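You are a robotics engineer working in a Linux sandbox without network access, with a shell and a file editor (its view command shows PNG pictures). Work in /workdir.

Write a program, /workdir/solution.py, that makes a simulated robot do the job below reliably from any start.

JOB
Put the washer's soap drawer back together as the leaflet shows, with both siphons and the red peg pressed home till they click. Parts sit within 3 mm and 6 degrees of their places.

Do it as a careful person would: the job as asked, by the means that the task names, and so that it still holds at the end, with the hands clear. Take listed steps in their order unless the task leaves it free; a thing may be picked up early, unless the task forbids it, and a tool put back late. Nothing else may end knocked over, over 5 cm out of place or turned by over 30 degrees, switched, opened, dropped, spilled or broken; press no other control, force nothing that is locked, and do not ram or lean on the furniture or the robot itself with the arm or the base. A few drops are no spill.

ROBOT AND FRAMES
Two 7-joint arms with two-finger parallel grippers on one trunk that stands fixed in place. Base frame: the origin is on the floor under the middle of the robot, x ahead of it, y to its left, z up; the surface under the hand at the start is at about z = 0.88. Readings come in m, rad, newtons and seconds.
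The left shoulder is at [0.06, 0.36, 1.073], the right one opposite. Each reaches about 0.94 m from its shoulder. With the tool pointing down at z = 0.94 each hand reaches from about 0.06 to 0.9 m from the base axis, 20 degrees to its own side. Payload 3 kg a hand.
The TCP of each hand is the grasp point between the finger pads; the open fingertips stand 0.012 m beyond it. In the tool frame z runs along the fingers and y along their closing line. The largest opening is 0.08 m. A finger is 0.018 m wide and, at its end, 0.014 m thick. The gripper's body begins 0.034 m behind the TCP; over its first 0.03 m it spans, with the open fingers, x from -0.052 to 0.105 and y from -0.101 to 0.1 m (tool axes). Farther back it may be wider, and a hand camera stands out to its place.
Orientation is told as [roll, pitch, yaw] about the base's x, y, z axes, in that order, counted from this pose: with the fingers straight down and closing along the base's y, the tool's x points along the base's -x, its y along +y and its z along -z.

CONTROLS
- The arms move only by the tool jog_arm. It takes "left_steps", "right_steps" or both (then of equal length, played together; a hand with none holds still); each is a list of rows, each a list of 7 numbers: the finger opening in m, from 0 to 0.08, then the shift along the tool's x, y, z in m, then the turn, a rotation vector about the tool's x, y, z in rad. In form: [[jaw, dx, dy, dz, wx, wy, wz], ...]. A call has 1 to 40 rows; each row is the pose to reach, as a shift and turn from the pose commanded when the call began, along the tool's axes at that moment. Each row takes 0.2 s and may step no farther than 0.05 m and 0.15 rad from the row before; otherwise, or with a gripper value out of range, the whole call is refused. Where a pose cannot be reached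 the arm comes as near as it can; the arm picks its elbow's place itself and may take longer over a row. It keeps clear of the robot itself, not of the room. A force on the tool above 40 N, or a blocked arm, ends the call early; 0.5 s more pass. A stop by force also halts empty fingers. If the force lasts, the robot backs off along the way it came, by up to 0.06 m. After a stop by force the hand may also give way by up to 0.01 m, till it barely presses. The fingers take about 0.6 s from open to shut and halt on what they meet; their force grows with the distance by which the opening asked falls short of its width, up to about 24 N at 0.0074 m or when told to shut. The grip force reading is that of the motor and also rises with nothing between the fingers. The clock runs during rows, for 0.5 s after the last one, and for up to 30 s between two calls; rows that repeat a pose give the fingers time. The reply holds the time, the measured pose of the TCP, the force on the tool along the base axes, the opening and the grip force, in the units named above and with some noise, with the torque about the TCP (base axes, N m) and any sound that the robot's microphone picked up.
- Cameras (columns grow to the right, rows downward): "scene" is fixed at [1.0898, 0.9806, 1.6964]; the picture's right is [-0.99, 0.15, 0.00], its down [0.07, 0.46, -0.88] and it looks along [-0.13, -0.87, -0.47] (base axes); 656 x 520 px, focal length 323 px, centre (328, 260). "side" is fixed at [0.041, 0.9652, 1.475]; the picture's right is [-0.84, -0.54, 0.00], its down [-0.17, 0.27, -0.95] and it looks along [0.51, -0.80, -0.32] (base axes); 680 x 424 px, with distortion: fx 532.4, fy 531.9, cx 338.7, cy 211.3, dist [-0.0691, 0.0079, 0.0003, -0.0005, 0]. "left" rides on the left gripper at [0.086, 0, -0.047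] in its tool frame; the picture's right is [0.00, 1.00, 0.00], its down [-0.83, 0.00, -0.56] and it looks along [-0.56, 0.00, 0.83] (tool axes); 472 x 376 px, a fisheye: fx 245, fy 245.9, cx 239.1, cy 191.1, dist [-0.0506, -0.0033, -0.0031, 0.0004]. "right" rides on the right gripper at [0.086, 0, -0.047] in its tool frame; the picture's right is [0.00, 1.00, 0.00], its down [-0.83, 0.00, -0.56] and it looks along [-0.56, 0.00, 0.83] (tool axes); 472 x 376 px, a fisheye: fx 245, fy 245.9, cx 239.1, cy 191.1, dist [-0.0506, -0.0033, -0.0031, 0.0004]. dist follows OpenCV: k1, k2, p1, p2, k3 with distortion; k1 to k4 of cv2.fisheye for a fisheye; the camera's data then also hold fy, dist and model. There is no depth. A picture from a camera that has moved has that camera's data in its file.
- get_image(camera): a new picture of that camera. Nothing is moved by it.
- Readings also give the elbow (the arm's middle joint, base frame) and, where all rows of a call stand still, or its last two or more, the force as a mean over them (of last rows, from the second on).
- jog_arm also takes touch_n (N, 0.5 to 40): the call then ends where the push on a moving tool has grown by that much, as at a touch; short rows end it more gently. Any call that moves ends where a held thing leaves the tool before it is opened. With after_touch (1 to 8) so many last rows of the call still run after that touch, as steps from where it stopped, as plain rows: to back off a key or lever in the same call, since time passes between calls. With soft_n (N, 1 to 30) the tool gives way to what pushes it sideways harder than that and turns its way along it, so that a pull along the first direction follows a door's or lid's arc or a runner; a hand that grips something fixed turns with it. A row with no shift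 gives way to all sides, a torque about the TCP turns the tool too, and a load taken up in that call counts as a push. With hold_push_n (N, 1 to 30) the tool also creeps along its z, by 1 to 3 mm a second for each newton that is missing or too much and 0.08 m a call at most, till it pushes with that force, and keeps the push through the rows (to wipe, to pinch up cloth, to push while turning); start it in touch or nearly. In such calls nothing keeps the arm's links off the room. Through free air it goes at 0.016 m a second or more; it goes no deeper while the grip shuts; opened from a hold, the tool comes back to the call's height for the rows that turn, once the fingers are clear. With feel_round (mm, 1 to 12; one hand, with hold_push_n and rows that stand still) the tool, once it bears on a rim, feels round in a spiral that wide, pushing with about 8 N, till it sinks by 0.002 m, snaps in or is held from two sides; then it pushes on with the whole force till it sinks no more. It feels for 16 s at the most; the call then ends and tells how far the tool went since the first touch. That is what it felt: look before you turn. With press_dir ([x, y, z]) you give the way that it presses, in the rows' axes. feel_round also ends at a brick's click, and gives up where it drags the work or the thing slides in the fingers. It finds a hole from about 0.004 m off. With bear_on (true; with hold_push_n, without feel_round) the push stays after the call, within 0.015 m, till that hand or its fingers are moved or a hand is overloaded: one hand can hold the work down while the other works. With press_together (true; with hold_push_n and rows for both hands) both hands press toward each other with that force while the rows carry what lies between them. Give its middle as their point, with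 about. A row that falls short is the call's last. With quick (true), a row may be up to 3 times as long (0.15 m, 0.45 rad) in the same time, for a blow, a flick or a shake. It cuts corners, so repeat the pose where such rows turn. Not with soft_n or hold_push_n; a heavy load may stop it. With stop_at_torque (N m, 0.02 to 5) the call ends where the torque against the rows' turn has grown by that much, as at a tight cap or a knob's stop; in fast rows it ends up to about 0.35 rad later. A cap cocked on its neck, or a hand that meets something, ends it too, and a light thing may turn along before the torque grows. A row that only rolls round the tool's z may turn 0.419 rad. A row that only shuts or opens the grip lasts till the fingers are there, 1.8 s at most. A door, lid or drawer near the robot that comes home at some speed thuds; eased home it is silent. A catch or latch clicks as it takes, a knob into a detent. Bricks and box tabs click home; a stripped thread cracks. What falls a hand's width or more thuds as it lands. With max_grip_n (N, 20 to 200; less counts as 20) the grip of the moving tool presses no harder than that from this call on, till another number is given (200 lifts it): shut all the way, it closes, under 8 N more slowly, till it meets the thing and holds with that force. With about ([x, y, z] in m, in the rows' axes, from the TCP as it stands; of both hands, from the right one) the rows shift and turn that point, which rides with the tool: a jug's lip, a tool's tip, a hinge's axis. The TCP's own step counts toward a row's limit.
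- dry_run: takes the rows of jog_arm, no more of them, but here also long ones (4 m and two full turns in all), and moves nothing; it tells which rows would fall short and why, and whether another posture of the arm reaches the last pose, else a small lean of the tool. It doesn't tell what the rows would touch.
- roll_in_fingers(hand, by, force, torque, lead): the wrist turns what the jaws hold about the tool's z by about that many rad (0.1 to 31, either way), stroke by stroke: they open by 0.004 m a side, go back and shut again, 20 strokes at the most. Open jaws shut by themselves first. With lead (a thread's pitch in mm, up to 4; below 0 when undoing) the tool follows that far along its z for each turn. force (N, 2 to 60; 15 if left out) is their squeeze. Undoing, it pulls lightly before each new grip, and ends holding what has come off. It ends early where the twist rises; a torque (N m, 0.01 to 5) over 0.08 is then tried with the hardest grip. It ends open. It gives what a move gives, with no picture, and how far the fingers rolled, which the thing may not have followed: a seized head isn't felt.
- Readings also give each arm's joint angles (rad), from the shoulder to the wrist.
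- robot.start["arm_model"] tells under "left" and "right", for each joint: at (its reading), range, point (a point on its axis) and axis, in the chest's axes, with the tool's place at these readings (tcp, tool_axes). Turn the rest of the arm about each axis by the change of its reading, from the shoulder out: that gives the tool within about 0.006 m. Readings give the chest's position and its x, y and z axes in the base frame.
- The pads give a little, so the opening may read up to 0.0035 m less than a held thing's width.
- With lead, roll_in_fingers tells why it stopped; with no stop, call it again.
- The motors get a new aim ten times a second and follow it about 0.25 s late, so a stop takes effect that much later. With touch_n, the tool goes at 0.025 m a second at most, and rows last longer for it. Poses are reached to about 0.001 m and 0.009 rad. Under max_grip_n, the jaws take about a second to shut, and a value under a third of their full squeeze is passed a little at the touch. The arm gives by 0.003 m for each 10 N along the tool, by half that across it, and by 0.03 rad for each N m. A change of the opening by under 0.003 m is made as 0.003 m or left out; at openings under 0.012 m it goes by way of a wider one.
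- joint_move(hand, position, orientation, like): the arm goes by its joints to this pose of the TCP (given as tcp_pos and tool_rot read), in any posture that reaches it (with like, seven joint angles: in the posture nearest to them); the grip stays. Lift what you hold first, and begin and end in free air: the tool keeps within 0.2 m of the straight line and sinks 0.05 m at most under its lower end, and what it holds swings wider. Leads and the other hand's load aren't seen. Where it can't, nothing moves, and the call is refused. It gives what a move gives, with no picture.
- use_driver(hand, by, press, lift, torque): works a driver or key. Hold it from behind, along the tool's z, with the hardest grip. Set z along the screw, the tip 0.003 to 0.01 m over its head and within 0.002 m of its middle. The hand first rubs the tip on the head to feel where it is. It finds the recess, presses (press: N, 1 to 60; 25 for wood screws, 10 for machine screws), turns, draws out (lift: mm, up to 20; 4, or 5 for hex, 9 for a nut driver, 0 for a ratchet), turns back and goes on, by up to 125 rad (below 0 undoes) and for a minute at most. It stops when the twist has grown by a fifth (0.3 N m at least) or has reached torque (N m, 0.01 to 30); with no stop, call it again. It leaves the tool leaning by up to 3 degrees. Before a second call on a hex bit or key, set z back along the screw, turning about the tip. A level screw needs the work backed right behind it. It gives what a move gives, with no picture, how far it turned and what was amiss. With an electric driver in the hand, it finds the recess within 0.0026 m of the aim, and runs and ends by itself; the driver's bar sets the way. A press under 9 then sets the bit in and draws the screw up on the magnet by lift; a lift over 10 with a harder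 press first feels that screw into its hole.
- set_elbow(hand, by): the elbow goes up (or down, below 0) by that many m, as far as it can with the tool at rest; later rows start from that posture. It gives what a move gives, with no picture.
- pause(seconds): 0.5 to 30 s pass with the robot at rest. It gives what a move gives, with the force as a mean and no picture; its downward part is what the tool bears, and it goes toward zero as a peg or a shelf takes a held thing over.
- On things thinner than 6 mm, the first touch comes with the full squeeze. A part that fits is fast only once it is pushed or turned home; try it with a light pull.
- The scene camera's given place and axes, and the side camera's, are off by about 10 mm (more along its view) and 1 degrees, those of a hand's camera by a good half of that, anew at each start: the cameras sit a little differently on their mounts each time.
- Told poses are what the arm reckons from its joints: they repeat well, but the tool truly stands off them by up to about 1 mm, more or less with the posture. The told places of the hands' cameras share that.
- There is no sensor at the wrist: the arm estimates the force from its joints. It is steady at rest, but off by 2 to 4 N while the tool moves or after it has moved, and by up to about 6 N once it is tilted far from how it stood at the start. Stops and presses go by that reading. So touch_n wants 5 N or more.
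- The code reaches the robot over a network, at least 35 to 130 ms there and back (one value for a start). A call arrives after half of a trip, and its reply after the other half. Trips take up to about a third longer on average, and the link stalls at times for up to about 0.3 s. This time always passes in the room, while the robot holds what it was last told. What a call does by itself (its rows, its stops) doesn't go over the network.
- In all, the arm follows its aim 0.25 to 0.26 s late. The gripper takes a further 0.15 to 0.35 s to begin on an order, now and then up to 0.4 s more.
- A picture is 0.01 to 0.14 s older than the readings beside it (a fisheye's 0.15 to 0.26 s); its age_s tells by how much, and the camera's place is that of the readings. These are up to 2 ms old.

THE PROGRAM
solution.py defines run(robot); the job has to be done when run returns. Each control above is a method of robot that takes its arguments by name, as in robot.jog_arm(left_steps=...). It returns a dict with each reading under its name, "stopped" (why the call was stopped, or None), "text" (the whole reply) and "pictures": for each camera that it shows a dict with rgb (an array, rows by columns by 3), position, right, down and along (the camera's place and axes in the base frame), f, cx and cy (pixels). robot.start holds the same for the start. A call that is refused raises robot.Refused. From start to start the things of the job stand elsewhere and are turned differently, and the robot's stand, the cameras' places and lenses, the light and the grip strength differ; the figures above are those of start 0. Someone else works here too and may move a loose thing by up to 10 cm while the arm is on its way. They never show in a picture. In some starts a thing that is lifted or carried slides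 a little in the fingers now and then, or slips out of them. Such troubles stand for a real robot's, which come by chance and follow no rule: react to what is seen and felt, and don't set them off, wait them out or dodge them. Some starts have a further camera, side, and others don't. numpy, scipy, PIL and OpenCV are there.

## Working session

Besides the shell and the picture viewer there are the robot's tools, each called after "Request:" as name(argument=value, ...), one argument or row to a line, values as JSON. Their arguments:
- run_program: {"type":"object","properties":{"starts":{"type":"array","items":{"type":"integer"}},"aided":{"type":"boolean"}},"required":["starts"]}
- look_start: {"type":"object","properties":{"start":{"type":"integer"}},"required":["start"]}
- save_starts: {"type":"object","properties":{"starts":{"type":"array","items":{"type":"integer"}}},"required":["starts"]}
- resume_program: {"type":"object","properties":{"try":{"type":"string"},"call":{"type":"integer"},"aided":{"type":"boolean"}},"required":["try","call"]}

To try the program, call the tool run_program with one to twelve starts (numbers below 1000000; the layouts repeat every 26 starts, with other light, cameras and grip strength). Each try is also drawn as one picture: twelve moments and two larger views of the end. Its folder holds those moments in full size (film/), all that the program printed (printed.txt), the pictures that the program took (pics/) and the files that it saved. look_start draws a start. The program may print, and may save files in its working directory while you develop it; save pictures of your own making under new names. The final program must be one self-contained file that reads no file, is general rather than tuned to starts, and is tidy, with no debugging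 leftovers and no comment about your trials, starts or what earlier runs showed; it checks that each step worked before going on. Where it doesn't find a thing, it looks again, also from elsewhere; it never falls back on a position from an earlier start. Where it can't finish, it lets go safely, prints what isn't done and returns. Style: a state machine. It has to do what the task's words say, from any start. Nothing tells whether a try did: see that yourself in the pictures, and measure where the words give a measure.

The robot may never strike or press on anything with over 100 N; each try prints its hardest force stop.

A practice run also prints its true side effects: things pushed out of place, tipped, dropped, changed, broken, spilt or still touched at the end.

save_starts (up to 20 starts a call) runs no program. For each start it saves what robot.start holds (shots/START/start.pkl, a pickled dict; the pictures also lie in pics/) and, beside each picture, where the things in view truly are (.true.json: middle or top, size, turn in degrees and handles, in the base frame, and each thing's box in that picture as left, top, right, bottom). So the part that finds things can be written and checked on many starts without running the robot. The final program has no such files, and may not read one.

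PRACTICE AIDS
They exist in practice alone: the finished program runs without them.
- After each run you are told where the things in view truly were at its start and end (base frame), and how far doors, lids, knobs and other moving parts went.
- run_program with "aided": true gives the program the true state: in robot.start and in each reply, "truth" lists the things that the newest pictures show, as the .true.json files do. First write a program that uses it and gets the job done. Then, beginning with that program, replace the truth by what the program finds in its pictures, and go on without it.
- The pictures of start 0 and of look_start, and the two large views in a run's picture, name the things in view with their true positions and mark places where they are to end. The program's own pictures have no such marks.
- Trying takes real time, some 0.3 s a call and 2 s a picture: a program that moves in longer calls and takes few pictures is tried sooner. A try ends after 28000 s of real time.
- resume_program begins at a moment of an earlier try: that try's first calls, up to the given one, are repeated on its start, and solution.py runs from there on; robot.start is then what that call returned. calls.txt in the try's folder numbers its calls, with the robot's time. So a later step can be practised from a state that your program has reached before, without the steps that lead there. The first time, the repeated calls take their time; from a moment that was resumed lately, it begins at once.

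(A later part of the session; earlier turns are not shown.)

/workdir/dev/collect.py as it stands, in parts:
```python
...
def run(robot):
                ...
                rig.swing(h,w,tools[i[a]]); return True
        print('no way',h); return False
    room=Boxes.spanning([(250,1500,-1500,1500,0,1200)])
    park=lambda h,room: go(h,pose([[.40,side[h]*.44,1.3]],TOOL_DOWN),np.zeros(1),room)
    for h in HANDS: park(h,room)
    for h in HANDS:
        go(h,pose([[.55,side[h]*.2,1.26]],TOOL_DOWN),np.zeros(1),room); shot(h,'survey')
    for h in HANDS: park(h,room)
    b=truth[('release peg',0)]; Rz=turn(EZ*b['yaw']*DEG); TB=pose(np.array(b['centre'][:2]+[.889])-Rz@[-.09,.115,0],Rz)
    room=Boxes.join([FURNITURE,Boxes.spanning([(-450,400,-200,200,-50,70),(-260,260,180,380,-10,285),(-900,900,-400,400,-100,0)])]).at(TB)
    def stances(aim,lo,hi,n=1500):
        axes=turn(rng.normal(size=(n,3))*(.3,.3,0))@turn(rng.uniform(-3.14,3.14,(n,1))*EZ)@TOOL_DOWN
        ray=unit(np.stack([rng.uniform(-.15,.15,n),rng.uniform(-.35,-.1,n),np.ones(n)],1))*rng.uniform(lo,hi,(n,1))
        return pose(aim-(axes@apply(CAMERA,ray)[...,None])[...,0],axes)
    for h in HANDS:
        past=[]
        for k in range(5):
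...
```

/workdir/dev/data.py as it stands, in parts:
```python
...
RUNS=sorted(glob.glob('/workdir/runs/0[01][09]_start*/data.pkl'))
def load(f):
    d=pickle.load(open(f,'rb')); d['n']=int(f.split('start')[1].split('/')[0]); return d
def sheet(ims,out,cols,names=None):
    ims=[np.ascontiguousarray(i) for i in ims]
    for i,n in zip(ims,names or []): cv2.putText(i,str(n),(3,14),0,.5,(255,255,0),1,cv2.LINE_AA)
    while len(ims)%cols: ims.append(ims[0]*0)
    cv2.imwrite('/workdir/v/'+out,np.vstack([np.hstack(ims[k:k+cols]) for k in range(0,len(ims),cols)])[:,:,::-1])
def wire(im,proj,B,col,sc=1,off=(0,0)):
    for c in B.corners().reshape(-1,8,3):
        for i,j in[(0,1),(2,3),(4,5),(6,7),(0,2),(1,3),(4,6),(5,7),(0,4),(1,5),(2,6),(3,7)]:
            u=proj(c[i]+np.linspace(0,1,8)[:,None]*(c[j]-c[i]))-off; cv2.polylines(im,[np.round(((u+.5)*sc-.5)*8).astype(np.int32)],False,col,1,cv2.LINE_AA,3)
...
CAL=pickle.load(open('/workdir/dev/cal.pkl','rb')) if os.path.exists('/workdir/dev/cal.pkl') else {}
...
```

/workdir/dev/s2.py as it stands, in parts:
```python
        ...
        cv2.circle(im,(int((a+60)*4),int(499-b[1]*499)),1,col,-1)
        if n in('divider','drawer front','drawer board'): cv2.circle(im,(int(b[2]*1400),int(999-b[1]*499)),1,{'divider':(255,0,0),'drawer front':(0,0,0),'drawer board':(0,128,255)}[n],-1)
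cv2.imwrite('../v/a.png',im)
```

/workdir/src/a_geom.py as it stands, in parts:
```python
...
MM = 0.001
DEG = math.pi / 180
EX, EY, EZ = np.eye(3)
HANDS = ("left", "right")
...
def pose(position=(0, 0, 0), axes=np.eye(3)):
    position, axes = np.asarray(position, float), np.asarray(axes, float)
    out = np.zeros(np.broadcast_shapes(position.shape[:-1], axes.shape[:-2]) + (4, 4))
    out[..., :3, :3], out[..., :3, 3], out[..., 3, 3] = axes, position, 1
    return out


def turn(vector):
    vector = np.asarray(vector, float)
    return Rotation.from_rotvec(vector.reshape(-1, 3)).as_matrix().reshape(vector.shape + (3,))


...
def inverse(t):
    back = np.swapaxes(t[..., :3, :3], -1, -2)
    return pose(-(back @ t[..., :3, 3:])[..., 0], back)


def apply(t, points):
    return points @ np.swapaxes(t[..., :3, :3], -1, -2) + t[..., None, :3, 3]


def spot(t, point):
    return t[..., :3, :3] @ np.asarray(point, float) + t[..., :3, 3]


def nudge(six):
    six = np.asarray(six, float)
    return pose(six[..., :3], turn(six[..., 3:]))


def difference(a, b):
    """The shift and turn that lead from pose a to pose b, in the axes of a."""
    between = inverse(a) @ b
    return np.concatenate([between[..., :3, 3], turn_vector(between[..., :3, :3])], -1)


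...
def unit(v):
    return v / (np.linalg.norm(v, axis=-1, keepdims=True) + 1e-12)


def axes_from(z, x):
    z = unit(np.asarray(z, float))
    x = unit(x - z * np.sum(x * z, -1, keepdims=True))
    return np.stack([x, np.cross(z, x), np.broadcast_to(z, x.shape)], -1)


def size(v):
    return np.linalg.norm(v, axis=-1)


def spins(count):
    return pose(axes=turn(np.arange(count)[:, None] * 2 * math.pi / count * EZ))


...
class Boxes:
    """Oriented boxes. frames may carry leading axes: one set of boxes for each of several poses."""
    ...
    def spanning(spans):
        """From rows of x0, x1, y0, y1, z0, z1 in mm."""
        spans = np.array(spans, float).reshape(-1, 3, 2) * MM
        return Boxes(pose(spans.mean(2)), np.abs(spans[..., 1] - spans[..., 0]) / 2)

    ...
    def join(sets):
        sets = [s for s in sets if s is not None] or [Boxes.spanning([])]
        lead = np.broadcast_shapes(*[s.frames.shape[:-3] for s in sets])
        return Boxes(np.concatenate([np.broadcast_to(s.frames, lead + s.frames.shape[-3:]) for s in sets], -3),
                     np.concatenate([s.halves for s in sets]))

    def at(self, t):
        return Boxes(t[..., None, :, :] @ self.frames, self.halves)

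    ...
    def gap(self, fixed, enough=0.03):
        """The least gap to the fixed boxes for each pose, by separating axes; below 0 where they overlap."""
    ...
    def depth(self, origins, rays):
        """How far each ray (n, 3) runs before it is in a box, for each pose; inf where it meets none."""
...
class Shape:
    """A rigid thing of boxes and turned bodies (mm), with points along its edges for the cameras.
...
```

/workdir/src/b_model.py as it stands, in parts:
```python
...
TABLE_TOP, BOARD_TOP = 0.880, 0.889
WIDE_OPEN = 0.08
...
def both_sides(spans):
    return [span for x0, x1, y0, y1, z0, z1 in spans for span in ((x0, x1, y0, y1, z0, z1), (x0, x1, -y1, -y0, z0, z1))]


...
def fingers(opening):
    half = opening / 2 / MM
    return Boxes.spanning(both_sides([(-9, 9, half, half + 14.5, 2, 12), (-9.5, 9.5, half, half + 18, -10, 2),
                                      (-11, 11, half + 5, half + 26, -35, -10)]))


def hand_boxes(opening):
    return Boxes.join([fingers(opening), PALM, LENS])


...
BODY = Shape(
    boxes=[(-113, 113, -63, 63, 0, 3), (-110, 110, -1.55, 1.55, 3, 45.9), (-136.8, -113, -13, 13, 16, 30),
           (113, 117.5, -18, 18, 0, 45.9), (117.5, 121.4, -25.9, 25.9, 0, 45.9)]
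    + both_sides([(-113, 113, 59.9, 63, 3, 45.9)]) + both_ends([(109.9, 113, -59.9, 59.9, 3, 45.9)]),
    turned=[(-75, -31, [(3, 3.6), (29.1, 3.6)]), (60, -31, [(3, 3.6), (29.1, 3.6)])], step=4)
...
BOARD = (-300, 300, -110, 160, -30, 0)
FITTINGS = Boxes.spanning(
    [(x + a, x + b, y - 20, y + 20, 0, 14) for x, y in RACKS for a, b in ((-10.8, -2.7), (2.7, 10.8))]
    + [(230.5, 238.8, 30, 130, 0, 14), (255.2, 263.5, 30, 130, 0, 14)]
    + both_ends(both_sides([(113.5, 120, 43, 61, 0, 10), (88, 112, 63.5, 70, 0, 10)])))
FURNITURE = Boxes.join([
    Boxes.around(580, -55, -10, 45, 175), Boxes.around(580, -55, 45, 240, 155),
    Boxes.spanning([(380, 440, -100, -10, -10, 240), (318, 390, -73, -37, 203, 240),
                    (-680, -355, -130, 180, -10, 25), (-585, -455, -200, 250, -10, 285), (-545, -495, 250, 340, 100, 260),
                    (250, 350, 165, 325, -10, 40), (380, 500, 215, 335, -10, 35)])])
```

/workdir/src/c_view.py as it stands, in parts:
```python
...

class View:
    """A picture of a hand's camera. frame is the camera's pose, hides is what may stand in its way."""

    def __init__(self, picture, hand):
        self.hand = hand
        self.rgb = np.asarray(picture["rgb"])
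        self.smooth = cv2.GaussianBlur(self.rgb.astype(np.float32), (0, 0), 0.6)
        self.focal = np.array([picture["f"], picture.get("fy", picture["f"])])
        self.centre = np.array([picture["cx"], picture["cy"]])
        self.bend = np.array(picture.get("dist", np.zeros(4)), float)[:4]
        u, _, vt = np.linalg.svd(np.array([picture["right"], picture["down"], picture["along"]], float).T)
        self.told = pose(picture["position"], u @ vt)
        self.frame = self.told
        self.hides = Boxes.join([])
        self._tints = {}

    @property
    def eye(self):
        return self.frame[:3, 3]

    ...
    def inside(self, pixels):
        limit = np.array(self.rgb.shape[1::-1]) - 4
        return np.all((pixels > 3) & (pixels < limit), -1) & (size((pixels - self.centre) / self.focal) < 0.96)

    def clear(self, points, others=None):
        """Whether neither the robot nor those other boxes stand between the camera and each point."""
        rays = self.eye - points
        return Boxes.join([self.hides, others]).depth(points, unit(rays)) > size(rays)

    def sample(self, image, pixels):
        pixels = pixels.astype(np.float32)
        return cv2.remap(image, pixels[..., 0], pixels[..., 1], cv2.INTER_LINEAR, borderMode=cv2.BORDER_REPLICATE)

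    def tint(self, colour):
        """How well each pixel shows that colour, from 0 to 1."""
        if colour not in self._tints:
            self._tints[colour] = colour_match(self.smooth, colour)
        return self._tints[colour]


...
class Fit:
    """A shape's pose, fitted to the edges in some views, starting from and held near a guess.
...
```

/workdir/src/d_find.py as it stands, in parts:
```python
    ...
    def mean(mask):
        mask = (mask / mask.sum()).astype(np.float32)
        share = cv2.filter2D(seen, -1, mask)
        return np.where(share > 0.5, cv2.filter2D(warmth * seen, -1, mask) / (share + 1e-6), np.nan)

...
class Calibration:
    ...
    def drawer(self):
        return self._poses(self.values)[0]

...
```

View /workdir/v/a.png

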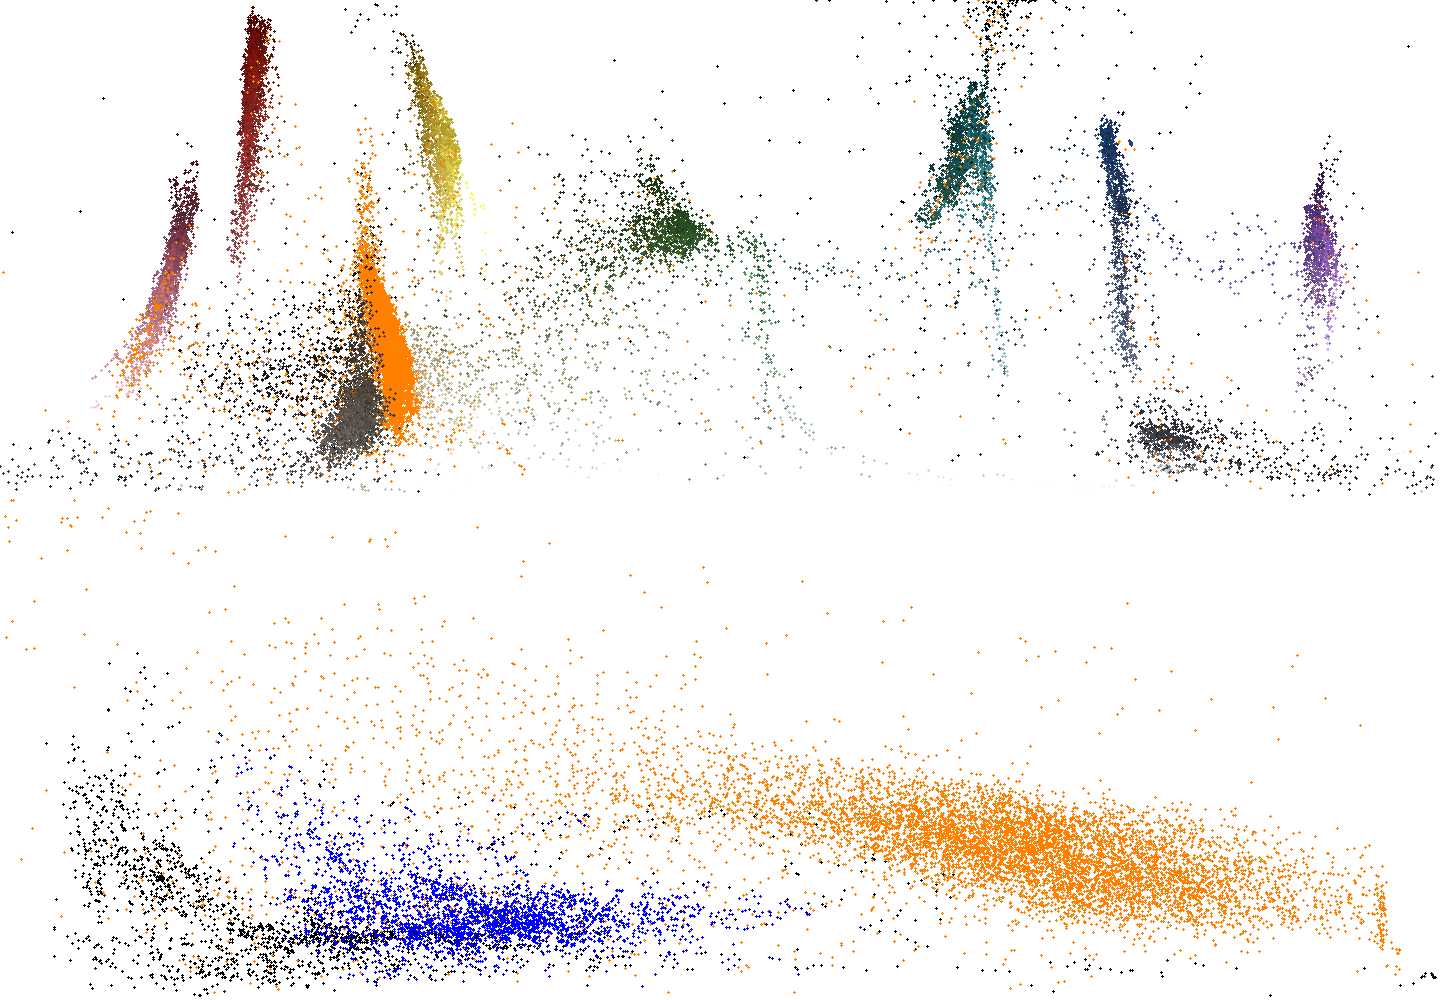

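```bash
cd /workdir; cat >> src/b_model.py <<'E'
BENCH = Boxes.spanning([BOARD, (-900, 900, -700, 700, -100, (TABLE_TOP - BOARD_TOP) / MM)])
WORKPLACE = Boxes.spanning([(-470, 450, -380, 250, -9, 75)])

# The leaflet's frame: origin under its middle, x along its foot, y toward its back.
LEAFLET_GUESS = pose([0.01, 0.275, TABLE_TOP - BOARD_TOP])
LEAFLET_FACE = pose([0, -0.0725, 0], turn(-14 * DEG * EX))
LEAFLET_SHEET = Shape(boxes=[(-210, 210, 0, 1, 0, 296)], step=8)
LEAFLET = Boxes.join([Boxes.spanning([(-212, 212, -1, 30, 0, 297)]).at(LEAFLET_FACE),
                      Boxes.spanning([(-212, 212, -20, 75, 0, 200), (-212, 212, -45, 0, 0, 100)])])


# ---------------------------------------------------------------------------
# The loose parts: shapes, ways to hold them, and their places in the drawer
# ---------------------------------------------------------------------------

class Grasps:
    """Tool poses in a part's frame, each with the width between the pads and a cost."""

    def __init__(self, tools, widths, costs):
        self.tools, self.widths, self.costs = tools, widths, costs

    def __getitem__(self, index):
        return Grasps(self.tools[index], self.widths[index], self.costs[index])

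    def hands(self, spare):
        """The hand's boxes in the tool's frame, the fingers standing `spare` off the part."""
        boxes = hand_boxes(0)
        frames = np.tile(boxes.frames, np.shape(self.widths) + (1, 1, 1))
        count = len(fingers(0).halves)
        half = np.minimum(np.asarray(self.widths) / 2 + spare, WIDE_OPEN / 2)
        frames[..., :count, 1, 3] += np.sign(frames[..., :count, 1, 3]) * half[..., None]
        return Boxes(frames, boxes.halves)


def pinches(closing, width, patch, anchors, cost=0.0, step=15):
    """Grasps that close along one axis of a part on a patch (x0 .. z1), from all round that axis.

    The fingertips reach past each anchor point. Grasps that cover little of the patch cost more.
    """
    low, high = np.array(patch, float).reshape(3, 2).T
    points = np.random.default_rng(0).uniform(low, high, (600, 3)) * MM
    area = np.prod(np.sort(high - low)[1:])
    y = np.eye(3)[closing]
    rows = []
    for angle, way, anchor, past in itertools.product(range(0, 360, step), (1, -1), anchors, (6, 10)):
        z = turn(y * angle * DEG) @ np.eye(3)[closing - 1]
        tool = pose((np.array(anchor) + z * (past - 12)) * MM, axes_from(z, way * np.cross(y, z)))
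        local = apply(inverse(tool), points) / MM
        covered = local[(np.abs(local[:, 0]) < 8.5) & (np.abs(local[:, 2] - 1) < 10.5)]
        if len(covered) / len(points) * area > 30:
            reach = size(covered[:, [0, 2]].std(0))
            rows.append((tool, width * MM, cost + 0.25 * max(0, 6 - reach) + 0.15 * (past < 8)))
    return rows


class Kind:
    """A kind of part. It looks the same after `turns` even turns about its z."""

    def __init__(self, colour, shape, turns, rows):
        self.colour, self.shape, self.spins, self.round = colour, shape, spins(turns), turns > 2
        grasps = Grasps(*map(np.array, zip(*rows)))
        grasps = grasps[grasps.hands(2 * MM).at(grasps.tools).gap(shape.solid, 0.005) > 0.6 * MM]
        keys = np.round((self.spins[:, None] @ grasps.tools)[..., :3, :].reshape(turns, -1, 12), 4) + 0.0
        firsts = {min(map(bytes, keys[:, k])): k for k in reversed(range(keys.shape[1]))}
        self.grasps = grasps[sorted(firsts.values())]


def siphon(colour):
    return Kind(colour, Shape(turned=[(0, 0, [(0, 9.3), (37.2, 9.3), (39, 7.6)])]), 24,
                pinches(1, 19, (-2, 2, 0, 0, 0, 37), [(0, 0, 8), (0, 0, 19), (0, 0, 30)])
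                + pinches(2, 39, (-7, 7, -7, 7, 19.5, 19.5), [(0, 0, 19.5)], 1.0, step=360))


def plate(colour):
    return Kind(colour, Shape(boxes=[(-1.9, 1.9, -28.45, 28.45, 0, 42), (-1.9, 1.9, -13.6, 13.6, 42, 59.7)]), 2,
                pinches(0, 4, (0, 0, -13, 13, 40, 60), [(0, 0, 53)])
                + pinches(0, 4, (0, 0, -28, 28, 0, 42), [(0, 20, 32), (0, 20, 10), (0, 0, 8)], 0.5, step=30)
                + pinches(1, 57, (-2, 2, 0, 0, 0, 42), [(0, 0, 12), (0, 0, 30), (3.5, 0, 12), (3.5, 0, 30)], 0.8)
                + pinches(2, 60, (-2, 2, -13, 13, 30, 30), [(0, 0, 30), (3.5, 0, 30)], 1.2))


BEAKER = Kind("teal", Shape(turned=[(0, 0, [(0, 16.8), (28, 18.9), (55, 20.9), (55, 17.8), (30, 16)])]), 24,
              [row for z in (12, 28, 49) for row in pinches(1, 34.8 + z * 0.145, (-3, 3, 0, 0, 0, 55), [(0, 0, z)])])
COVER = Kind("pink", Shape(boxes=[(-30, 30, -31.4, 31.4, 8, 11), (-15.5, 15.5, -2.6, 2.6, 11, 26)]
                           + both_sides([(-26.5, 26.5, 25.6, 28.6, 0, 8)])), 2,
             pinches(1, 6, (-15, 15, 0, 0, 11, 26), [(0, 0, 23), (8, 0, 23)])
             + pinches(0, 60, (0, 0, -31, 31, 8, 11), [(0, 0, 9.5), (0, 18, 9.5)], 1.0)
             + pinches(1, 63, (-30, 30, 0, 0, 8, 11), [(0, 0, 9.5), (18, 0, 9.5)], 1.0)
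             + pinches(2, 3, (16, 30, -24, 24, 9.5, 9.5), [(25, 0, 9.5)], 0.8, step=30))
PEG = Kind("red", Shape(turned=[(0, 0, [(0, 2.8), (13, 2.8), (13, 8.9), (35, 8.9)])]), 24,
           pinches(1, 18, (-2, 2, 0, 0, 13, 35), [(0, 0, 19), (0, 0, 24), (0, 0, 29)])
           + pinches(1, 6.5, (-2, 2, 0, 0, 0, 13), [(0, 0, 1), (0, 0, 3)], 0.3))
FRONT = Kind("black", Shape(boxes=[(0, 7, -72, 72, 0, 64), (7, 19, -44, 44, 43, 53.5), (-8, 0, -33, 33, 46, 52)]
                            + both_sides([(-8, 0, 27, 33, 0, 46), (-8, -5, 18.8, 27, 0, 46)]), step=3.5), 1,
             pinches(0, 7, (3.5, 3.5, -72, 72, 53, 64), [(3.5, 0, 61)])
             + pinches(0, 7, (3.5, 3.5, -72, 72, 0, 64), [(3.5, y, z) for y in (-60, 60) for z in (12, 32, 54)], 1.0, step=30)
             + pinches(2, 64, (0, 7, -72, 72, 32, 32), [(3.5, y, 32) for y in (-20, 0, 20)], 0.3)
             + pinches(2, 64, (0, 7, -72, 72, 32, 32), [(3.5, y, 32) for y in (-55, -38, 38, 55)], 0.8)
             + pinches(2, 10.5, (7, 19, -44, 44, 48.2, 48.2), [(14.5, y, 48.2) for y in (-32, 0, 32)], 0.5))


class Part:
    """A part of the job: its seat in the drawer (mm), and what is known of it.

    entry is how far above the seat it first meets its guide, clicks whether it has to be pressed home.
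    """

    def __init__(self, name, kind, seat, entry, clicks=False):
        self.name, self.kind, self.shape = name, kind, kind.shape
        self.seat, self.entry, self.clicks = pose(np.array(seat) * MM), entry * MM, clicks
        self.pose = None
        self.holder, self.in_hand, self.width = None, None, None
        self.done, self.setbacks = False, 0


def leaflet_steps():
    divider = plate("grey")
    return [Part("softener siphon", siphon("purple"), (-75, -31, 3), 26, clicks=True),
            Part("bleach siphon", siphon("yellow"), (60, -31, 3), 26, clicks=True),
            Part("first divider", divider, (0, -31, 3), 43),
            Part("second divider", divider, (40, 31, 3), 43),
            Part("fluff sieve", plate("green"), (-80, 31, 3), 43),
            Part("liquid gate", plate("blue"), (-20, 31, 3), 43),
            Part("measuring beaker", BEAKER, (78, 31, 3), 8),
            Part("softener cover", COVER, (-78, -31, 38), 8),
            Part("release peg", PEG, (-125, 0, 17), 13, clicks=True),
            Part("drawer front", FRONT, (122, 0, 0), 46)]
E
python - <<'E'
s=open('/workdir/src/c_view.py').read()
s=s.replace('''class View:
    """A picture''','''def within(value, low, high, soft):
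    return np.clip(np.minimum(value - low, high - value) / soft + 0.5, 0, 1)


# Hue from and to (degrees), and the least saturation.
HUES = {"pink": (-38, -7, 0.2), "red": (-5, 15, 0.48), "yellow": (41, 66, 0.47), "green": (72, 135, 0.28),
        "teal": (155, 199, 0.28), "blue": (206, 238, 0.28), "purple": (250, 290, 0.25)}


def colour_match(rgb, colour):
    hue, saturation, value = np.moveaxis(cv2.cvtColor(rgb / np.float32(255), cv2.COLOR_RGB2HSV), -1, 0)
    hue = (hue + 60) % 360 - 60
    if colour in HUES:
        low, high, least = HUES[colour]
        return within(hue, low, high, 4) * within(saturation, least, 2, 0.1) * (value > 0.02)
    warmth = (rgb[..., 0] - rgb[..., 2]) / (rgb.max(-1) + 1)
    if colour == "grey":
        return within(value, 0.14, 0.6, 0.08) * within(saturation + 0.25 * value, -1, 0.39, 0.08) * within(warmth, -0.12, 1, 0.06)
    return np.maximum(within(value, -1, 0.19, 0.06) * within(saturation * value, -1, 0.065, 0.02),
                      within(value, 0, 0.55, 0.1) * within(warmth, -0.25, 0.08, 0.06) * within(saturation, -1, 0.27, 0.06))


class View:
    """A picture''')
s=s.replace("        self._tints = {}\n","        self.white = np.ones(3, np.float32)\n        self._tints = {}\n")
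s=s.replace("colour_match(self.smooth, colour)","colour_match(self.smooth / self.white, colour)")
open('/workdir/src/c_view.py','w').write(s)
s=open('/workdir/src/d_find.py').read()
s+='''

def white_of(view, drawer):
    """The camera's colour cast, from how it shows the white drawer."""
    points = np.random.default_rng(0).uniform((-0.1, -0.05, 0.045), (0.1, 0.05, 0.046), (400, 3))
    colours = view.sample(view.smooth, view.pixels(apply(drawer, points))[None])[0] + 1
    colours = colours[np.argsort(colours.max(1))[40:240]]
    return np.median(colours / colours.mean(1, keepdims=True), 0)


def fit_leaflet(views, drawer, others):
    """The leaflet's pose, from the outline of its face."""
    guess = drawer @ LEAFLET_GUESS
    fits = [Fit(views, LEAFLET_SHEET, guess @ LEAFLET_FACE, (0.03, 0.03, 0.001, 0.002, 0.002, 0.08), about=guess,
                start=guess @ nudge((x, y, 0, 0, 0, yaw)) @ LEAFLET_FACE, reaches=(10, 6, 3, 2), others=others)
            for x, y, yaw in itertools.product((-0.012, 0.012), (-0.012, 0, 0.012), (-0.04, 0.04))]
    best = max(fits, key=lambda fit: fit.support)
    return best.pose @ inverse(LEAFLET_FACE), best.support


# ---------------------------------------------------------------------------
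# Finding a part by its colour and outline
# ---------------------------------------------------------------------------

def coloured_spots(views, kind, drawer, others, count):
    """Points over the bench at which all the views that can see them show the part's colour."""
    rng = np.random.default_rng(0)
    points = [np.zeros((0, 3))]
    for view in views:
        pixels = np.argwhere(view.tint(kind.colour) > 0.6)[:, ::-1].astype(float)
        pixels = rng.permutation(pixels[view.inside(pixels)])[:8000]
        rays = view.rays(pixels)
        heights = BOARD_TOP + rng.uniform(-8, 60, len(rays)) * MM
        some = view.eye + rays * ((heights - view.eye[2]) / np.minimum(rays[:, 2], -0.05))[:, None]
        some = some[WORKPLACE.at(drawer).distance(some)[:, 0] < 0]
        points.append(some[view.clear(some, others)][:500])
    points = np.concatenate(points)
    if not len(points):
        return []
    shown, hidden = np.zeros(len(points)), np.zeros(len(points))
    for view in views:
        pixels = view.pixels(points)
        seen = view.inside(pixels) & view.clear(points, others)
        tint = view.sample(view.tint(kind.colour), pixels[None])[0]
        shown, hidden = shown + seen * tint, hidden + seen * (1 - tint)
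    merit, spots = (shown / (shown + hidden + 1)) ** 4, []
    near = cKDTree(points).query_ball_point(points, 0.8 * kind.shape.radius)
    while len(spots) < count and merit.max() > 0.02:
        group = near[np.argmax([merit[k] * np.sqrt(merit[some].sum()) for k, some in enumerate(near)])]
        spots.append(np.average(points[group], 0, merit[group]))
        merit[size(points - spots[-1]) < kind.shape.radius] = 0
        merit[group] = 0
    return spots


def telling_views(views, point, others, count):
    """The views that show the surroundings of a point from nearest and from the most different sides."""
    around = point + np.random.default_rng(0).normal(size=(30, 3)) * 8 * MM
    around[:, 2] = np.maximum(around[:, 2], point[2])
    worth = np.array([np.mean(view.inside(view.pixels(around)) & view.clear(around, others))
                      / max(size(view.eye - point), 0.12) for view in views])
    ways, chosen = unit(np.array([view.eye for view in views]) - point), []
    while len(chosen) < count and worth.max() > 0.2:
        k = worth.argmax()
        chosen.append(views[k])
        worth *= np.clip(size(ways - ways[k]) / 0.6, 0.3, 1)
        worth[k] = 0
    return chosen


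class Silhouette:
    """Rays of some views round a point, each marked by whether it shows the part's colour."""

    def __init__(self, views, kind, point, others, count=350):
        rng = np.random.default_rng(0)
        self.solid, rows = kind.shape.solid, []
        for view in views:
            tint = view.tint(kind.colour)
            scale = view.focal[0] * kind.shape.radius / size(view.eye - point)
            pixels = view.pixels(point) + rng.uniform(-1.7, 1.7, (8000, 2)) * scale
            pixels = pixels[view.inside(pixels)]
            if len(pixels) < count:
                continue
            near = view.sample(cv2.blur(tint, (int(scale / 3) | 1,) * 2), pixels[None])[0]
            chance = 0.12 + np.minimum(near * 4, 1)
            chance *= min(count / chance.sum(), 1)
            pick = rng.random(len(pixels)) < chance
            rays = view.rays(pixels[pick])
            rows.append((np.tile(view.eye, (len(rays), 1)), rays, view.sample(tint, pixels[None, pick])[0], 1 / chance[pick],
                         Boxes.join([view.hides, others]).depth(view.eye, rays)))
        self.origins, self.rays, self.tints, self.weights, self.free = map(np.concatenate, zip(*rows))

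    def _hits(self, poses):
        return self.solid.at(poses).depth(self.origins, self.rays) < self.free

    def score(self, poses):
        return self._hits(poses) @ (self.weights * (2 * self.tints - 1))

    def share(self, t):
        """How much of the part's image at that pose has its colour."""
        weights = self._hits(t) * self.weights
        return weights @ self.tints / (weights.sum() + 20)


def likely_poses(silhouette, kind, point, count):
    """Poses round a point that match the silhouette, each unlike the others."""
    rng = np.random.default_rng(0)
    lying = turn(np.array([[0, 0, 0], [2, 0, 0], [0, 1, 0], [0, -1, 0], [1, 0, 0], [-1, 0, 0]]) * math.pi / 2)
    axes = (spins(24)[:, None, :3, :3] @ lying[:4 if kind.round else 6]).reshape(-1, 3, 3)
    axes = np.concatenate([axes, Rotation.random(60 if kind.round else 200, random_state=rng).as_matrix()])
    centred, radius = pose(-kind.shape.middle), kind.shape.radius
    poses = pose(point, axes)
    scores = silhouette.score(poses @ centred)
    for stage in range(14):
        keep = np.argsort(-scores)[:40] if stage < 2 else unlike(poses, scores, kind, max(count, 20 - 2 * stage))
        poses, scores = poses[keep], scores[keep]
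        spread = np.array([0.22 * radius] * 3 + [0.16] * 3) * 0.85 ** stage
        steps = rng.normal(size=(len(poses), 240 // len(poses), 6)) * spread
        steps[:, ::2, 3:] = 0
        trials = poses[:, None] @ nudge(steps)
        marks = silhouette.score(trials @ centred)
        better = marks.max(1) > scores
        poses[better] = trials[np.arange(len(poses)), marks.argmax(1)][better]
        scores = np.maximum(scores, marks.max(1))
    return poses[unlike(poses, scores, kind, count)] @ centred


def apart(a, b, kind):
    """The distance and the angle between poses of a part, its symmetry aside."""
    distance = size(spot(a, kind.shape.middle) - spot(b, kind.shape.middle))
    if kind.round:
        return distance, np.arccos(np.clip(np.sum(a[..., :3, 2] * b[..., :3, 2], -1), -1, 1))
    return distance, size(difference(a[..., None, :, :], b[..., None, :, :] @ kind.spins)[..., 3:]).min(-1)


def unlike(poses, scores, kind, count):
    left, keep = np.argsort(-scores), []
    while len(left) and len(keep) < count:
        keep.append(left[0])
        left = left[apart(poses[left], poses[left[0]], kind)[1] > 0.45]
    return np.array(keep)


def fit_part(views, kind, guess, others, spread=(0.006,) * 3 + (0.15,) * 3, about=None):
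    about = guess @ pose(kind.shape.middle) if about is None else about
    rough = Fit(views, kind.shape, guess, spread, about, reaches=(6, 4, 2.5), others=others,
                colour=kind.colour if kind.colour in HUES else None, creases=False)
    return Fit(views, kind.shape, guess, spread, about, reaches=(2, 1.5), others=others, start=rough.pose)


def search_part(views, kind, point, others):
    """The best fit of a part near a point, with its merit (about 1.6 for a true one), or None."""
    views = telling_views(views, point, others, 4)
    if len(views) < 2:
        return None, 0
    silhouette = Silhouette(views, kind, point, others)
    guesses = list(likely_poses(silhouette, kind, point, 4))
    middle = pose(kind.shape.middle)
    guesses += [guesses[0] @ middle @ pose(axes=turn(axis * math.pi)) @ inverse(middle)
                for axis in np.eye(3)[:1 if kind.round else 3]]
    fits = [fit_part(views, kind, guess, others) for guess in guesses]
    scores = silhouette.score(np.array([fit.pose for fit in fits]))
    best = fits[np.argmax(scores / max(scores.max(), 1) + np.array([fit.support for fit in fits]))]
    return best, (silhouette.share(best.pose) + best.support) * (best.count > 20)
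'''
open('/workdir/src/d_find.py','w').write(s)
E
cd dev; cat > t_parts.py <<'E'
exec(open('data.py').read())
NAMES={'first divider':'divider','second divider':'divider'}
P=leaflet_steps()
if len(sys.argv)<2: print([(p.name,len(p.kind.grasps.costs)) for p in P])
OUT={}
for f in RUNS:
    d=load(f)
    if len(sys.argv)>1 and str(d['n']) not in sys.argv[1:]: continue
    V=views(d); TB=CAL[d['n']]['drawer']; t0=time.time()
    for h in HANDS:
        w=np.median([white_of(v,TB) for v in V if v.hand==h and v.tag in('cal','survey')],0)
        for v in V:
            if v.hand==h: v.white=w.astype(np.float32)
    V=[v for v in V if v.tag!='leaflet']
    L,s=fit_leaflet(V,TB,BODY.core.at(TB)); t=[t for t in d['truth'] if t['name']=='drawer leaflet'][0]
    o=[f"L{s:.2f} {((L[:2,3]-t['centre'][:2])*1e3).round()} {math.atan2(L[1,0],L[0,0])/DEG-t['yaw']:.1f} t{time.time()-t0:.0f} |"]
    fixed=Boxes.join([Boxes.join([BODY.solid,FITTINGS,FURNITURE]).at(TB),LEAFLET.at(L)]); found={}
    for p in sorted(P,key=lambda p:(p.kind.colour=='grey',p.kind.colour=='black')):
        others=Boxes.join([fixed]+[q.shape.solid.at(T) for q,T in found.items()]); best=(None,0); k=0
        for pt in coloured_spots(V,p.kind,TB,others,4):
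            r=search_part(V,p.kind,pt,others); k+=1
            if r[1]>best[1]: best=r
            if best[1]>1.35: break
        if best[0] is None: o.append(p.name[-6:]+' NONE'); continue
        F=best[0]; found[p]=F.pose; c=spot(F.pose,p.shape.middle)
        t=min((t for t in d['truth'] if t['name']==NAMES.get(p.name,p.name)),key=lambda t:size(c-t['centre']))
        e=size(c-t['centre'])*1e3; tilt=math.acos(F.pose[2,2])/DEG
        o.append(f"{p.kind.colour[:3]} {best[1]:.2f}{'#'*(k-1)} {e:.1f}"+(f" TILT {tilt:.0f}/{t['tilt']}" if abs(tilt-t['tilt'])>4 else ''))
    print(d['n'],*o,f't{time.time()-t0:.0f}',flush=True); pickle.dump(dict(L=L,poses={p.name:T for p,T in found.items()}),open(f"found{d['n']}.pkl",'wb'))
E
export OMP_NUM_THREADS=1 OPENBLAS_NUM_THREADS=1; (python t_parts.py 1 10 15 16 19 21 22 > o1.txt 2>&1 & python t_parts.py 25 3 4 5 8 9 > o2.txt 2>&1; wait); cat o1.txt o2.txt | cut -c1-300
```

```text
Traceback (most recent call last):
  File "/workdir/dev/t_parts.py", line 20, in <module>
    for pt in coloured_spots(V,p.kind,TB,others,4):
              ~~~~~~~~~~~~~~^^^^^^^^^^^^^^^^^^^^^^
  File "/workdir/src/d_find.py", line 125, in coloured_spots
    some = some[WORKPLACE.at(drawer).distance(some)[:, 0] < 0]
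                ~~~~~~~~~~~~~~~~~~~~~~~~~~~~~^^^^^^
  File "/workdir/src/a_geom.py", line 131, in distance
    local = (points @ back[:, :3, :3].reshape(-1, 3).T).reshape(points.shape[:-1] + (-1, 3)) + back[:, :3, 3]
            ~~~~~~~~~~~~~~~~~~~~~~~~~~~~~~~~~~~~~~~~~~~~~~~~~~~^^^^^^^^^^^^^^^^^^^^^^^^^^^^^
ValueError: cannot reshape array of size 0 into shape (0,newaxis,3)
Traceback (most recent call last):
  File "/workdir/dev/t_parts.py", line 20, in <module>
    for pt in coloured_spots(V,p.kind,TB,others,4):
              ~~~~~~~~~~~~~~^^^^^^^^^^^^^^^^^^^^^^
  File "/workdir/src/d_find.py", line 125, in coloured_spots
    some = some[WORKPLACE.at(drawer).distance(some)[:, 0] < 0]
                ~~~~~~~~~~~~~~~~~~~~~~~~~~~~~^^^^^^
  File "/workdir/src/a_geom.py", line 131, in distance
    local = (points @ back[:, :3, :3].reshape(-1, 3).T).reshape(points.shape[:-1] + (-1, 3)) + back[:, :3, 3]
            ~~~~~~~~~~~~~~~~~~~~~~~~~~~~~~~~~~~~~~~~~~~~~~~~~~~^^^^^^^^^^^^^^^^^^^^^^^^^^^^^
ValueError: cannot reshape array of size 0 into shape (0,newaxis,3)
```

```bash
cd /workdir; python - <<'E'
s=open('src/a_geom.py').read()
s=s.replace(".reshape(points.shape[:-1] + (-1, 3)) + back[:, :3, 3]",".reshape(points.shape[:-1] + self.halves.shape) + back[:, :3, 3]")
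open('src/a_geom.py','w').write(s)
E
cd dev; export OMP_NUM_THREADS=1 OPENBLAS_NUM_THREADS=1; (python t_parts.py 1 10 15 16 19 21 22 > o1.txt 2>&1 & python t_parts.py 25 3 4 5 8 9 > o2.txt 2>&1; wait); cat o1.txt o2.txt | cut -c1-300
```

```text
1 L0.74 [ 3. -0.] 0.1 t2 | pur 1.34## 0.7 yel 1.57 1.3 gre 1.39 1.6 blu 1.66 1.4 tea 1.52 2.0 pin 1.62 1.3 red 1.42 2.2 bla 1.46## 1.3 gre 1.24### 111.9 TILT 95/0 gre 1.20### 297.1 TILT 126/0 t33
10 L0.79 [ 2. -0.] -0.6 t2 | pur 1.34### 0.5 yel 1.86 0.8 gre 1.41 0.5 blu 1.58 0.5 tea 1.64 1.5 pin 1.76 1.1 red 1.50 11.1 TILT 6/180 bla 1.54# 1.6 gre 1.21### 283.9 TILT 118/0 gre 1.26### 118.8 TILT 109/0 t30
15 L0.75 [ 4. -0.] 0.0 t2 | pur 1.55 0.9 yel 1.68 0.7 gre 1.37 0.8 blu 1.61 1.0 tea 1.58 1.0 pin 1.76 0.3 red 1.51 2.1 bla 1.38## 1.0 gre 1.30### 143.3 TILT 107/0 gre 1.43 281.2 TILT 87/0 t30
16 L0.67 [2. 0.] -0.2 t2 | pur 1.72 0.9 TILT 86/90 yel 1.72 0.4 gre 1.34### 3.2 blu 1.43 3.2 tea 1.69 0.3 pin 1.52 1.1 red 1.45 0.8 bla 1.38## 170.0 TILT 87/0 gre 1.42# 6.9 gre 1.25### 5.8 t29
19 L0.69 [ 0. -1.] -0.1 t2 | pur 1.35# 1.0 yel 1.61 2.1 TILT 59/120 gre 1.52 0.5 blu 1.54 0.4 tea 1.66 0.7 pin 1.54 1.3 red 1.45 1.2 bla 1.23### 532.4 TILT 35/0 gre 1.22### 281.5 TILT 115/0 gre 1.22### 300.5 TILT 72/0 t30
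21 L0.66 [1. 2.] 1.1 t2 | pur 1.76 0.8 yel 1.89 1.4 gre 1.36 1.2 blu 1.38# 1.3 tea 1.46 1.2 pin 1.15### 165.2 TILT 104/0 red 1.53 11.2 TILT 8/180 bla 1.35### 2.1 gre 1.23### 284.8 TILT 75/0 gre 1.26### 137.2 TILT 91/0 t30
22 L0.79 [ 3. -0.] -0.0 t2 | pur 1.43 0.5 yel 1.77 0.5 gre 1.48 0.9 blu 1.61 0.8 tea 1.58 0.9 pin 1.79 1.4 red 1.56 0.9 bla 1.39## 2.5 gre 1.37## 142.6 TILT 88/0 gre 1.46## 122.3 TILT 89/0 t27
25 L0.77 [2. 0.] -0.0 t2 | pur 1.64 0.7 yel 1.66 1.4 TILT 62/116 gre 1.48 0.9 blu 1.67 0.9 tea 1.53 1.7 pin 1.67 1.1 red 1.50 1.9 bla 1.38## 1.1 gre 1.46 281.8 TILT 90/0 gre 1.14### 204.1 TILT 86/0 t30
3 L0.75 [-0. -1.] -0.4 t2 | pur 1.50 0.2 yel 1.87 1.0 gre 1.46 1.0 blu 1.60 1.1 tea 1.53 1.5 pin 1.69 1.8 red 1.51 1.1 bla 1.65 2.0 gre 1.32### 301.1 TILT 65/0 gre 1.20### 110.6 TILT 89/0 t28
4 L0.76 [3. 0.] -0.1 t2 | pur 1.43 1.3 yel 1.22### 5.3 TILT 128/90 gre 1.30### 0.8 blu 1.65# 1.0 tea 1.50 1.3 pin 1.75 0.7 red 1.41 1.8 TILT 176/180 bla 1.61## 1.5 gre 1.38 280.5 TILT 89/0 gre 1.26### 123.4 TILT 82/0 t32
5 L0.70 [ 3. -1.] -0.3 t2 | pur 1.54 1.3 yel 1.84 0.9 gre 1.62 1.1 blu 1.73 1.2 tea 1.56 1.1 pin 1.70 1.3 red 1.52 1.5 bla 1.39 1.1 gre 1.25### 137.7 TILT 101/0 gre 1.22### 175.8 TILT 126/0 t27
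8 L0.64 [3. 1.] 0.7 t2 | pur 1.71 0.4 yel 1.66 0.7 gre 1.44 0.6 blu 1.59 0.6 tea 1.56 0.8 pin 1.68 1.0 red 1.57 11.3 TILT 4/180 bla 1.21### 1.9 gre 1.30### 114.3 TILT 123/0 gre 1.36## 133.0 TILT 150/0 t31
9 L0.76 [0. 1.] -0.4 t2 | pur 1.60 0.8 TILT 86/90 yel 1.77 1.4 gre 1.42 0.9 blu 1.64# 0.7 tea 1.53 1.3 pin 1.67 1.1 red 1.55 1.6 bla 1.61 1.5 gre 1.15### 117.9 TILT 92/0 gre 1.31### 298.3 TILT 95/0 t32
```

```bash
cd /workdir/dev; cat >> data.py <<'E'
def setup(n):
    d=load([f for f in RUNS if f'start{n}/' in f][0]); V=views(d); TB=CAL[n]['drawer']
    for h in HANDS:
        w=np.median([white_of(v,TB) for v in V if v.hand==h and v.tag in('cal','survey')],0)
        for v in V:
            if v.hand==h: v.white=w.astype(np.float32)
    return d,[v for v in V if v.tag!='leaflet'],TB
def crop(v,im,P,r=50,out=240):
    u=v.pixels(P); M=np.float32([[out/2/r,0,out/2-u[0]*out/2/r],[0,out/2/r,out/2-u[1]*out/2/r]]); return cv2.warpAffine(im,M,(out,out),flags=cv2.INTER_CUBIC)
def tintim(v,c): return np.repeat((v.tint(c)*255).astype(np.uint8)[...,None],3,2)
E
cat > s1.py <<'E'
exec(open('data.py').read())
ims=[]
for n,name,c,r in [(4,'bleach siphon','yellow',40),(21,'softener cover','pink',60),(19,'drawer front','black',90),(16,'drawer front','black',90),(8,'drawer front','black',90),(1,'divider','grey',70)]:
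    d,V,TB=setup(n); P=np.array([t for t in d['truth'] if t['name']==name][0]['centre'])
    for v in telling_views(V,P,BODY.solid.at(TB),4): ims+=[crop(v,v.rgb,P,r,200),crop(v,tintim(v,c),P,r,200)]
sheet(ims,'a.png',8)
E
python s1.py
```

```text
(no output)
```

View /workdir/v/a.png

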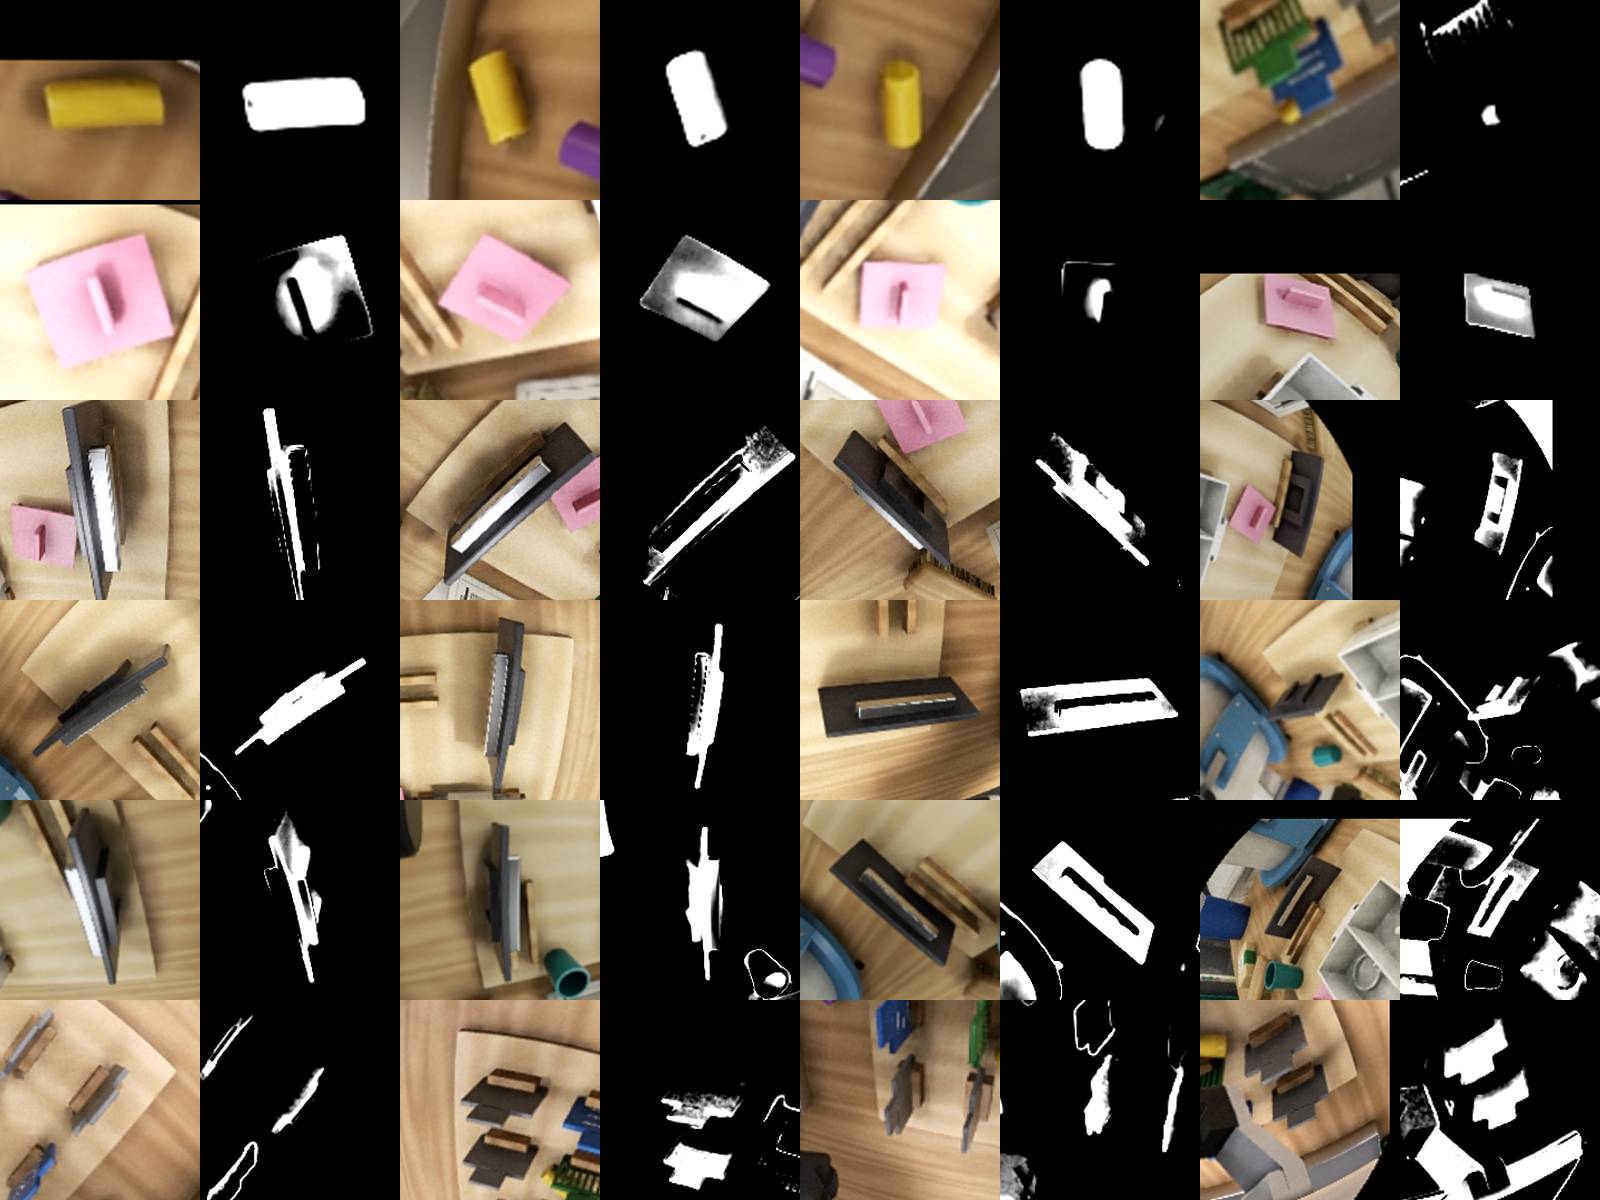

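```bash
cd /workdir/dev; cat > s1.py <<'E'
exec(open('data.py').read())
ims=[]
for n,ks in [(4,(0,1,8)),(21,(0,1,8))]:
    d,V,TB=setup(n); L=pickle.load(open(f'found{n}.pkl','rb'))['L']
    for k in ks:
        v=V[k]; im=cv2.resize(v.rgb,None,fx=1.4,fy=1.4,interpolation=cv2.INTER_CUBIC)
        wire(im,v.pixels,Boxes(FURNITURE.frames[8:],FURNITURE.halves[8:]).at(TB),(255,0,0),1.4); wire(im,v.pixels,FITTINGS.at(TB),(0,0,255),1.4); wire(im,v.pixels,Boxes.spanning([BOARD[:4]+(-9,0)]).at(TB),(0,255,0),1.4); wire(im,v.pixels,LEAFLET_SHEET.solid.at(L@LEAFLET_FACE),(255,0,255),1.4)
        ims.append(im)
sheet(ims,'a.png',3)
for f in RUNS:
    d=load(f); B=inverse(d['TB']); print(d['n'],[(t['name'][:5],tuple((spot(B,t['centre'])*1e3).round().astype(int).tolist()),t.get('yaw')) for t in d['truth'] if t['name'] in('scrubbing brush','soap bar','crank washer','water jug')])
E
python s1.py
```

```text
1 [('scrub', (300, 245, 11), -165.0), ('soap ', (440, 275, 8), -110.0), ('crank', (573, -55, 111), 90.0)]
10 [('crank', (573, -55, 111), 90.0), ('scrub', (300, 245, 11), -165.0)]
15 [('crank', (572, -55, 111), 90.0), ('scrub', (300, 245, 11), -165.0), ('soap ', (440, 275, 8), -110.0)]
16 [('scrub', (300, 245, 11), -165.0), ('crank', (572, -55, 111), 90.0), ('soap ', (440, 275, 8), -110.0)]
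19 [('scrub', (300, 245, 11), -165.0), ('soap ', (440, 275, 8), -110.0), ('crank', (572, -55, 111), 90.0)]
21 [('scrub', (300, 245, 11), 15.0), ('soap ', (440, 275, 8), 70.0), ('water', (691, 287, 76), 120.0)]
22 [('crank', (573, -55, 111), 90.0), ('scrub', (300, 245, 11), -165.0)]
25 [('scrub', (300, 245, 11), -165.0), ('soap ', (440, 275, 8), -110.0)]
3 [('crank', (573, -55, 111), 90.0), ('scrub', (300, 245, 11), -165.0), ('soap ', (440, 275, 8), -110.0)]
4 [('scrub', (300, 245, 11), -165.0), ('crank', (573, -55, 111), 90.0)]
5 [('scrub', (300, 245, 11), -165.0), ('soap ', (440, 275, 8), -110.0)]
8 [('crank', (573, -55, 111), 90.0), ('scrub', (300, 245, 11), -165.0), ('soap ', (440, 275, 8), -110.0)]
9 [('crank', (573, -55, 111), 90.0), ('scrub', (300, 245, 11), -165.0), ('soap ', (440, 275, 8), -110.0)]
```

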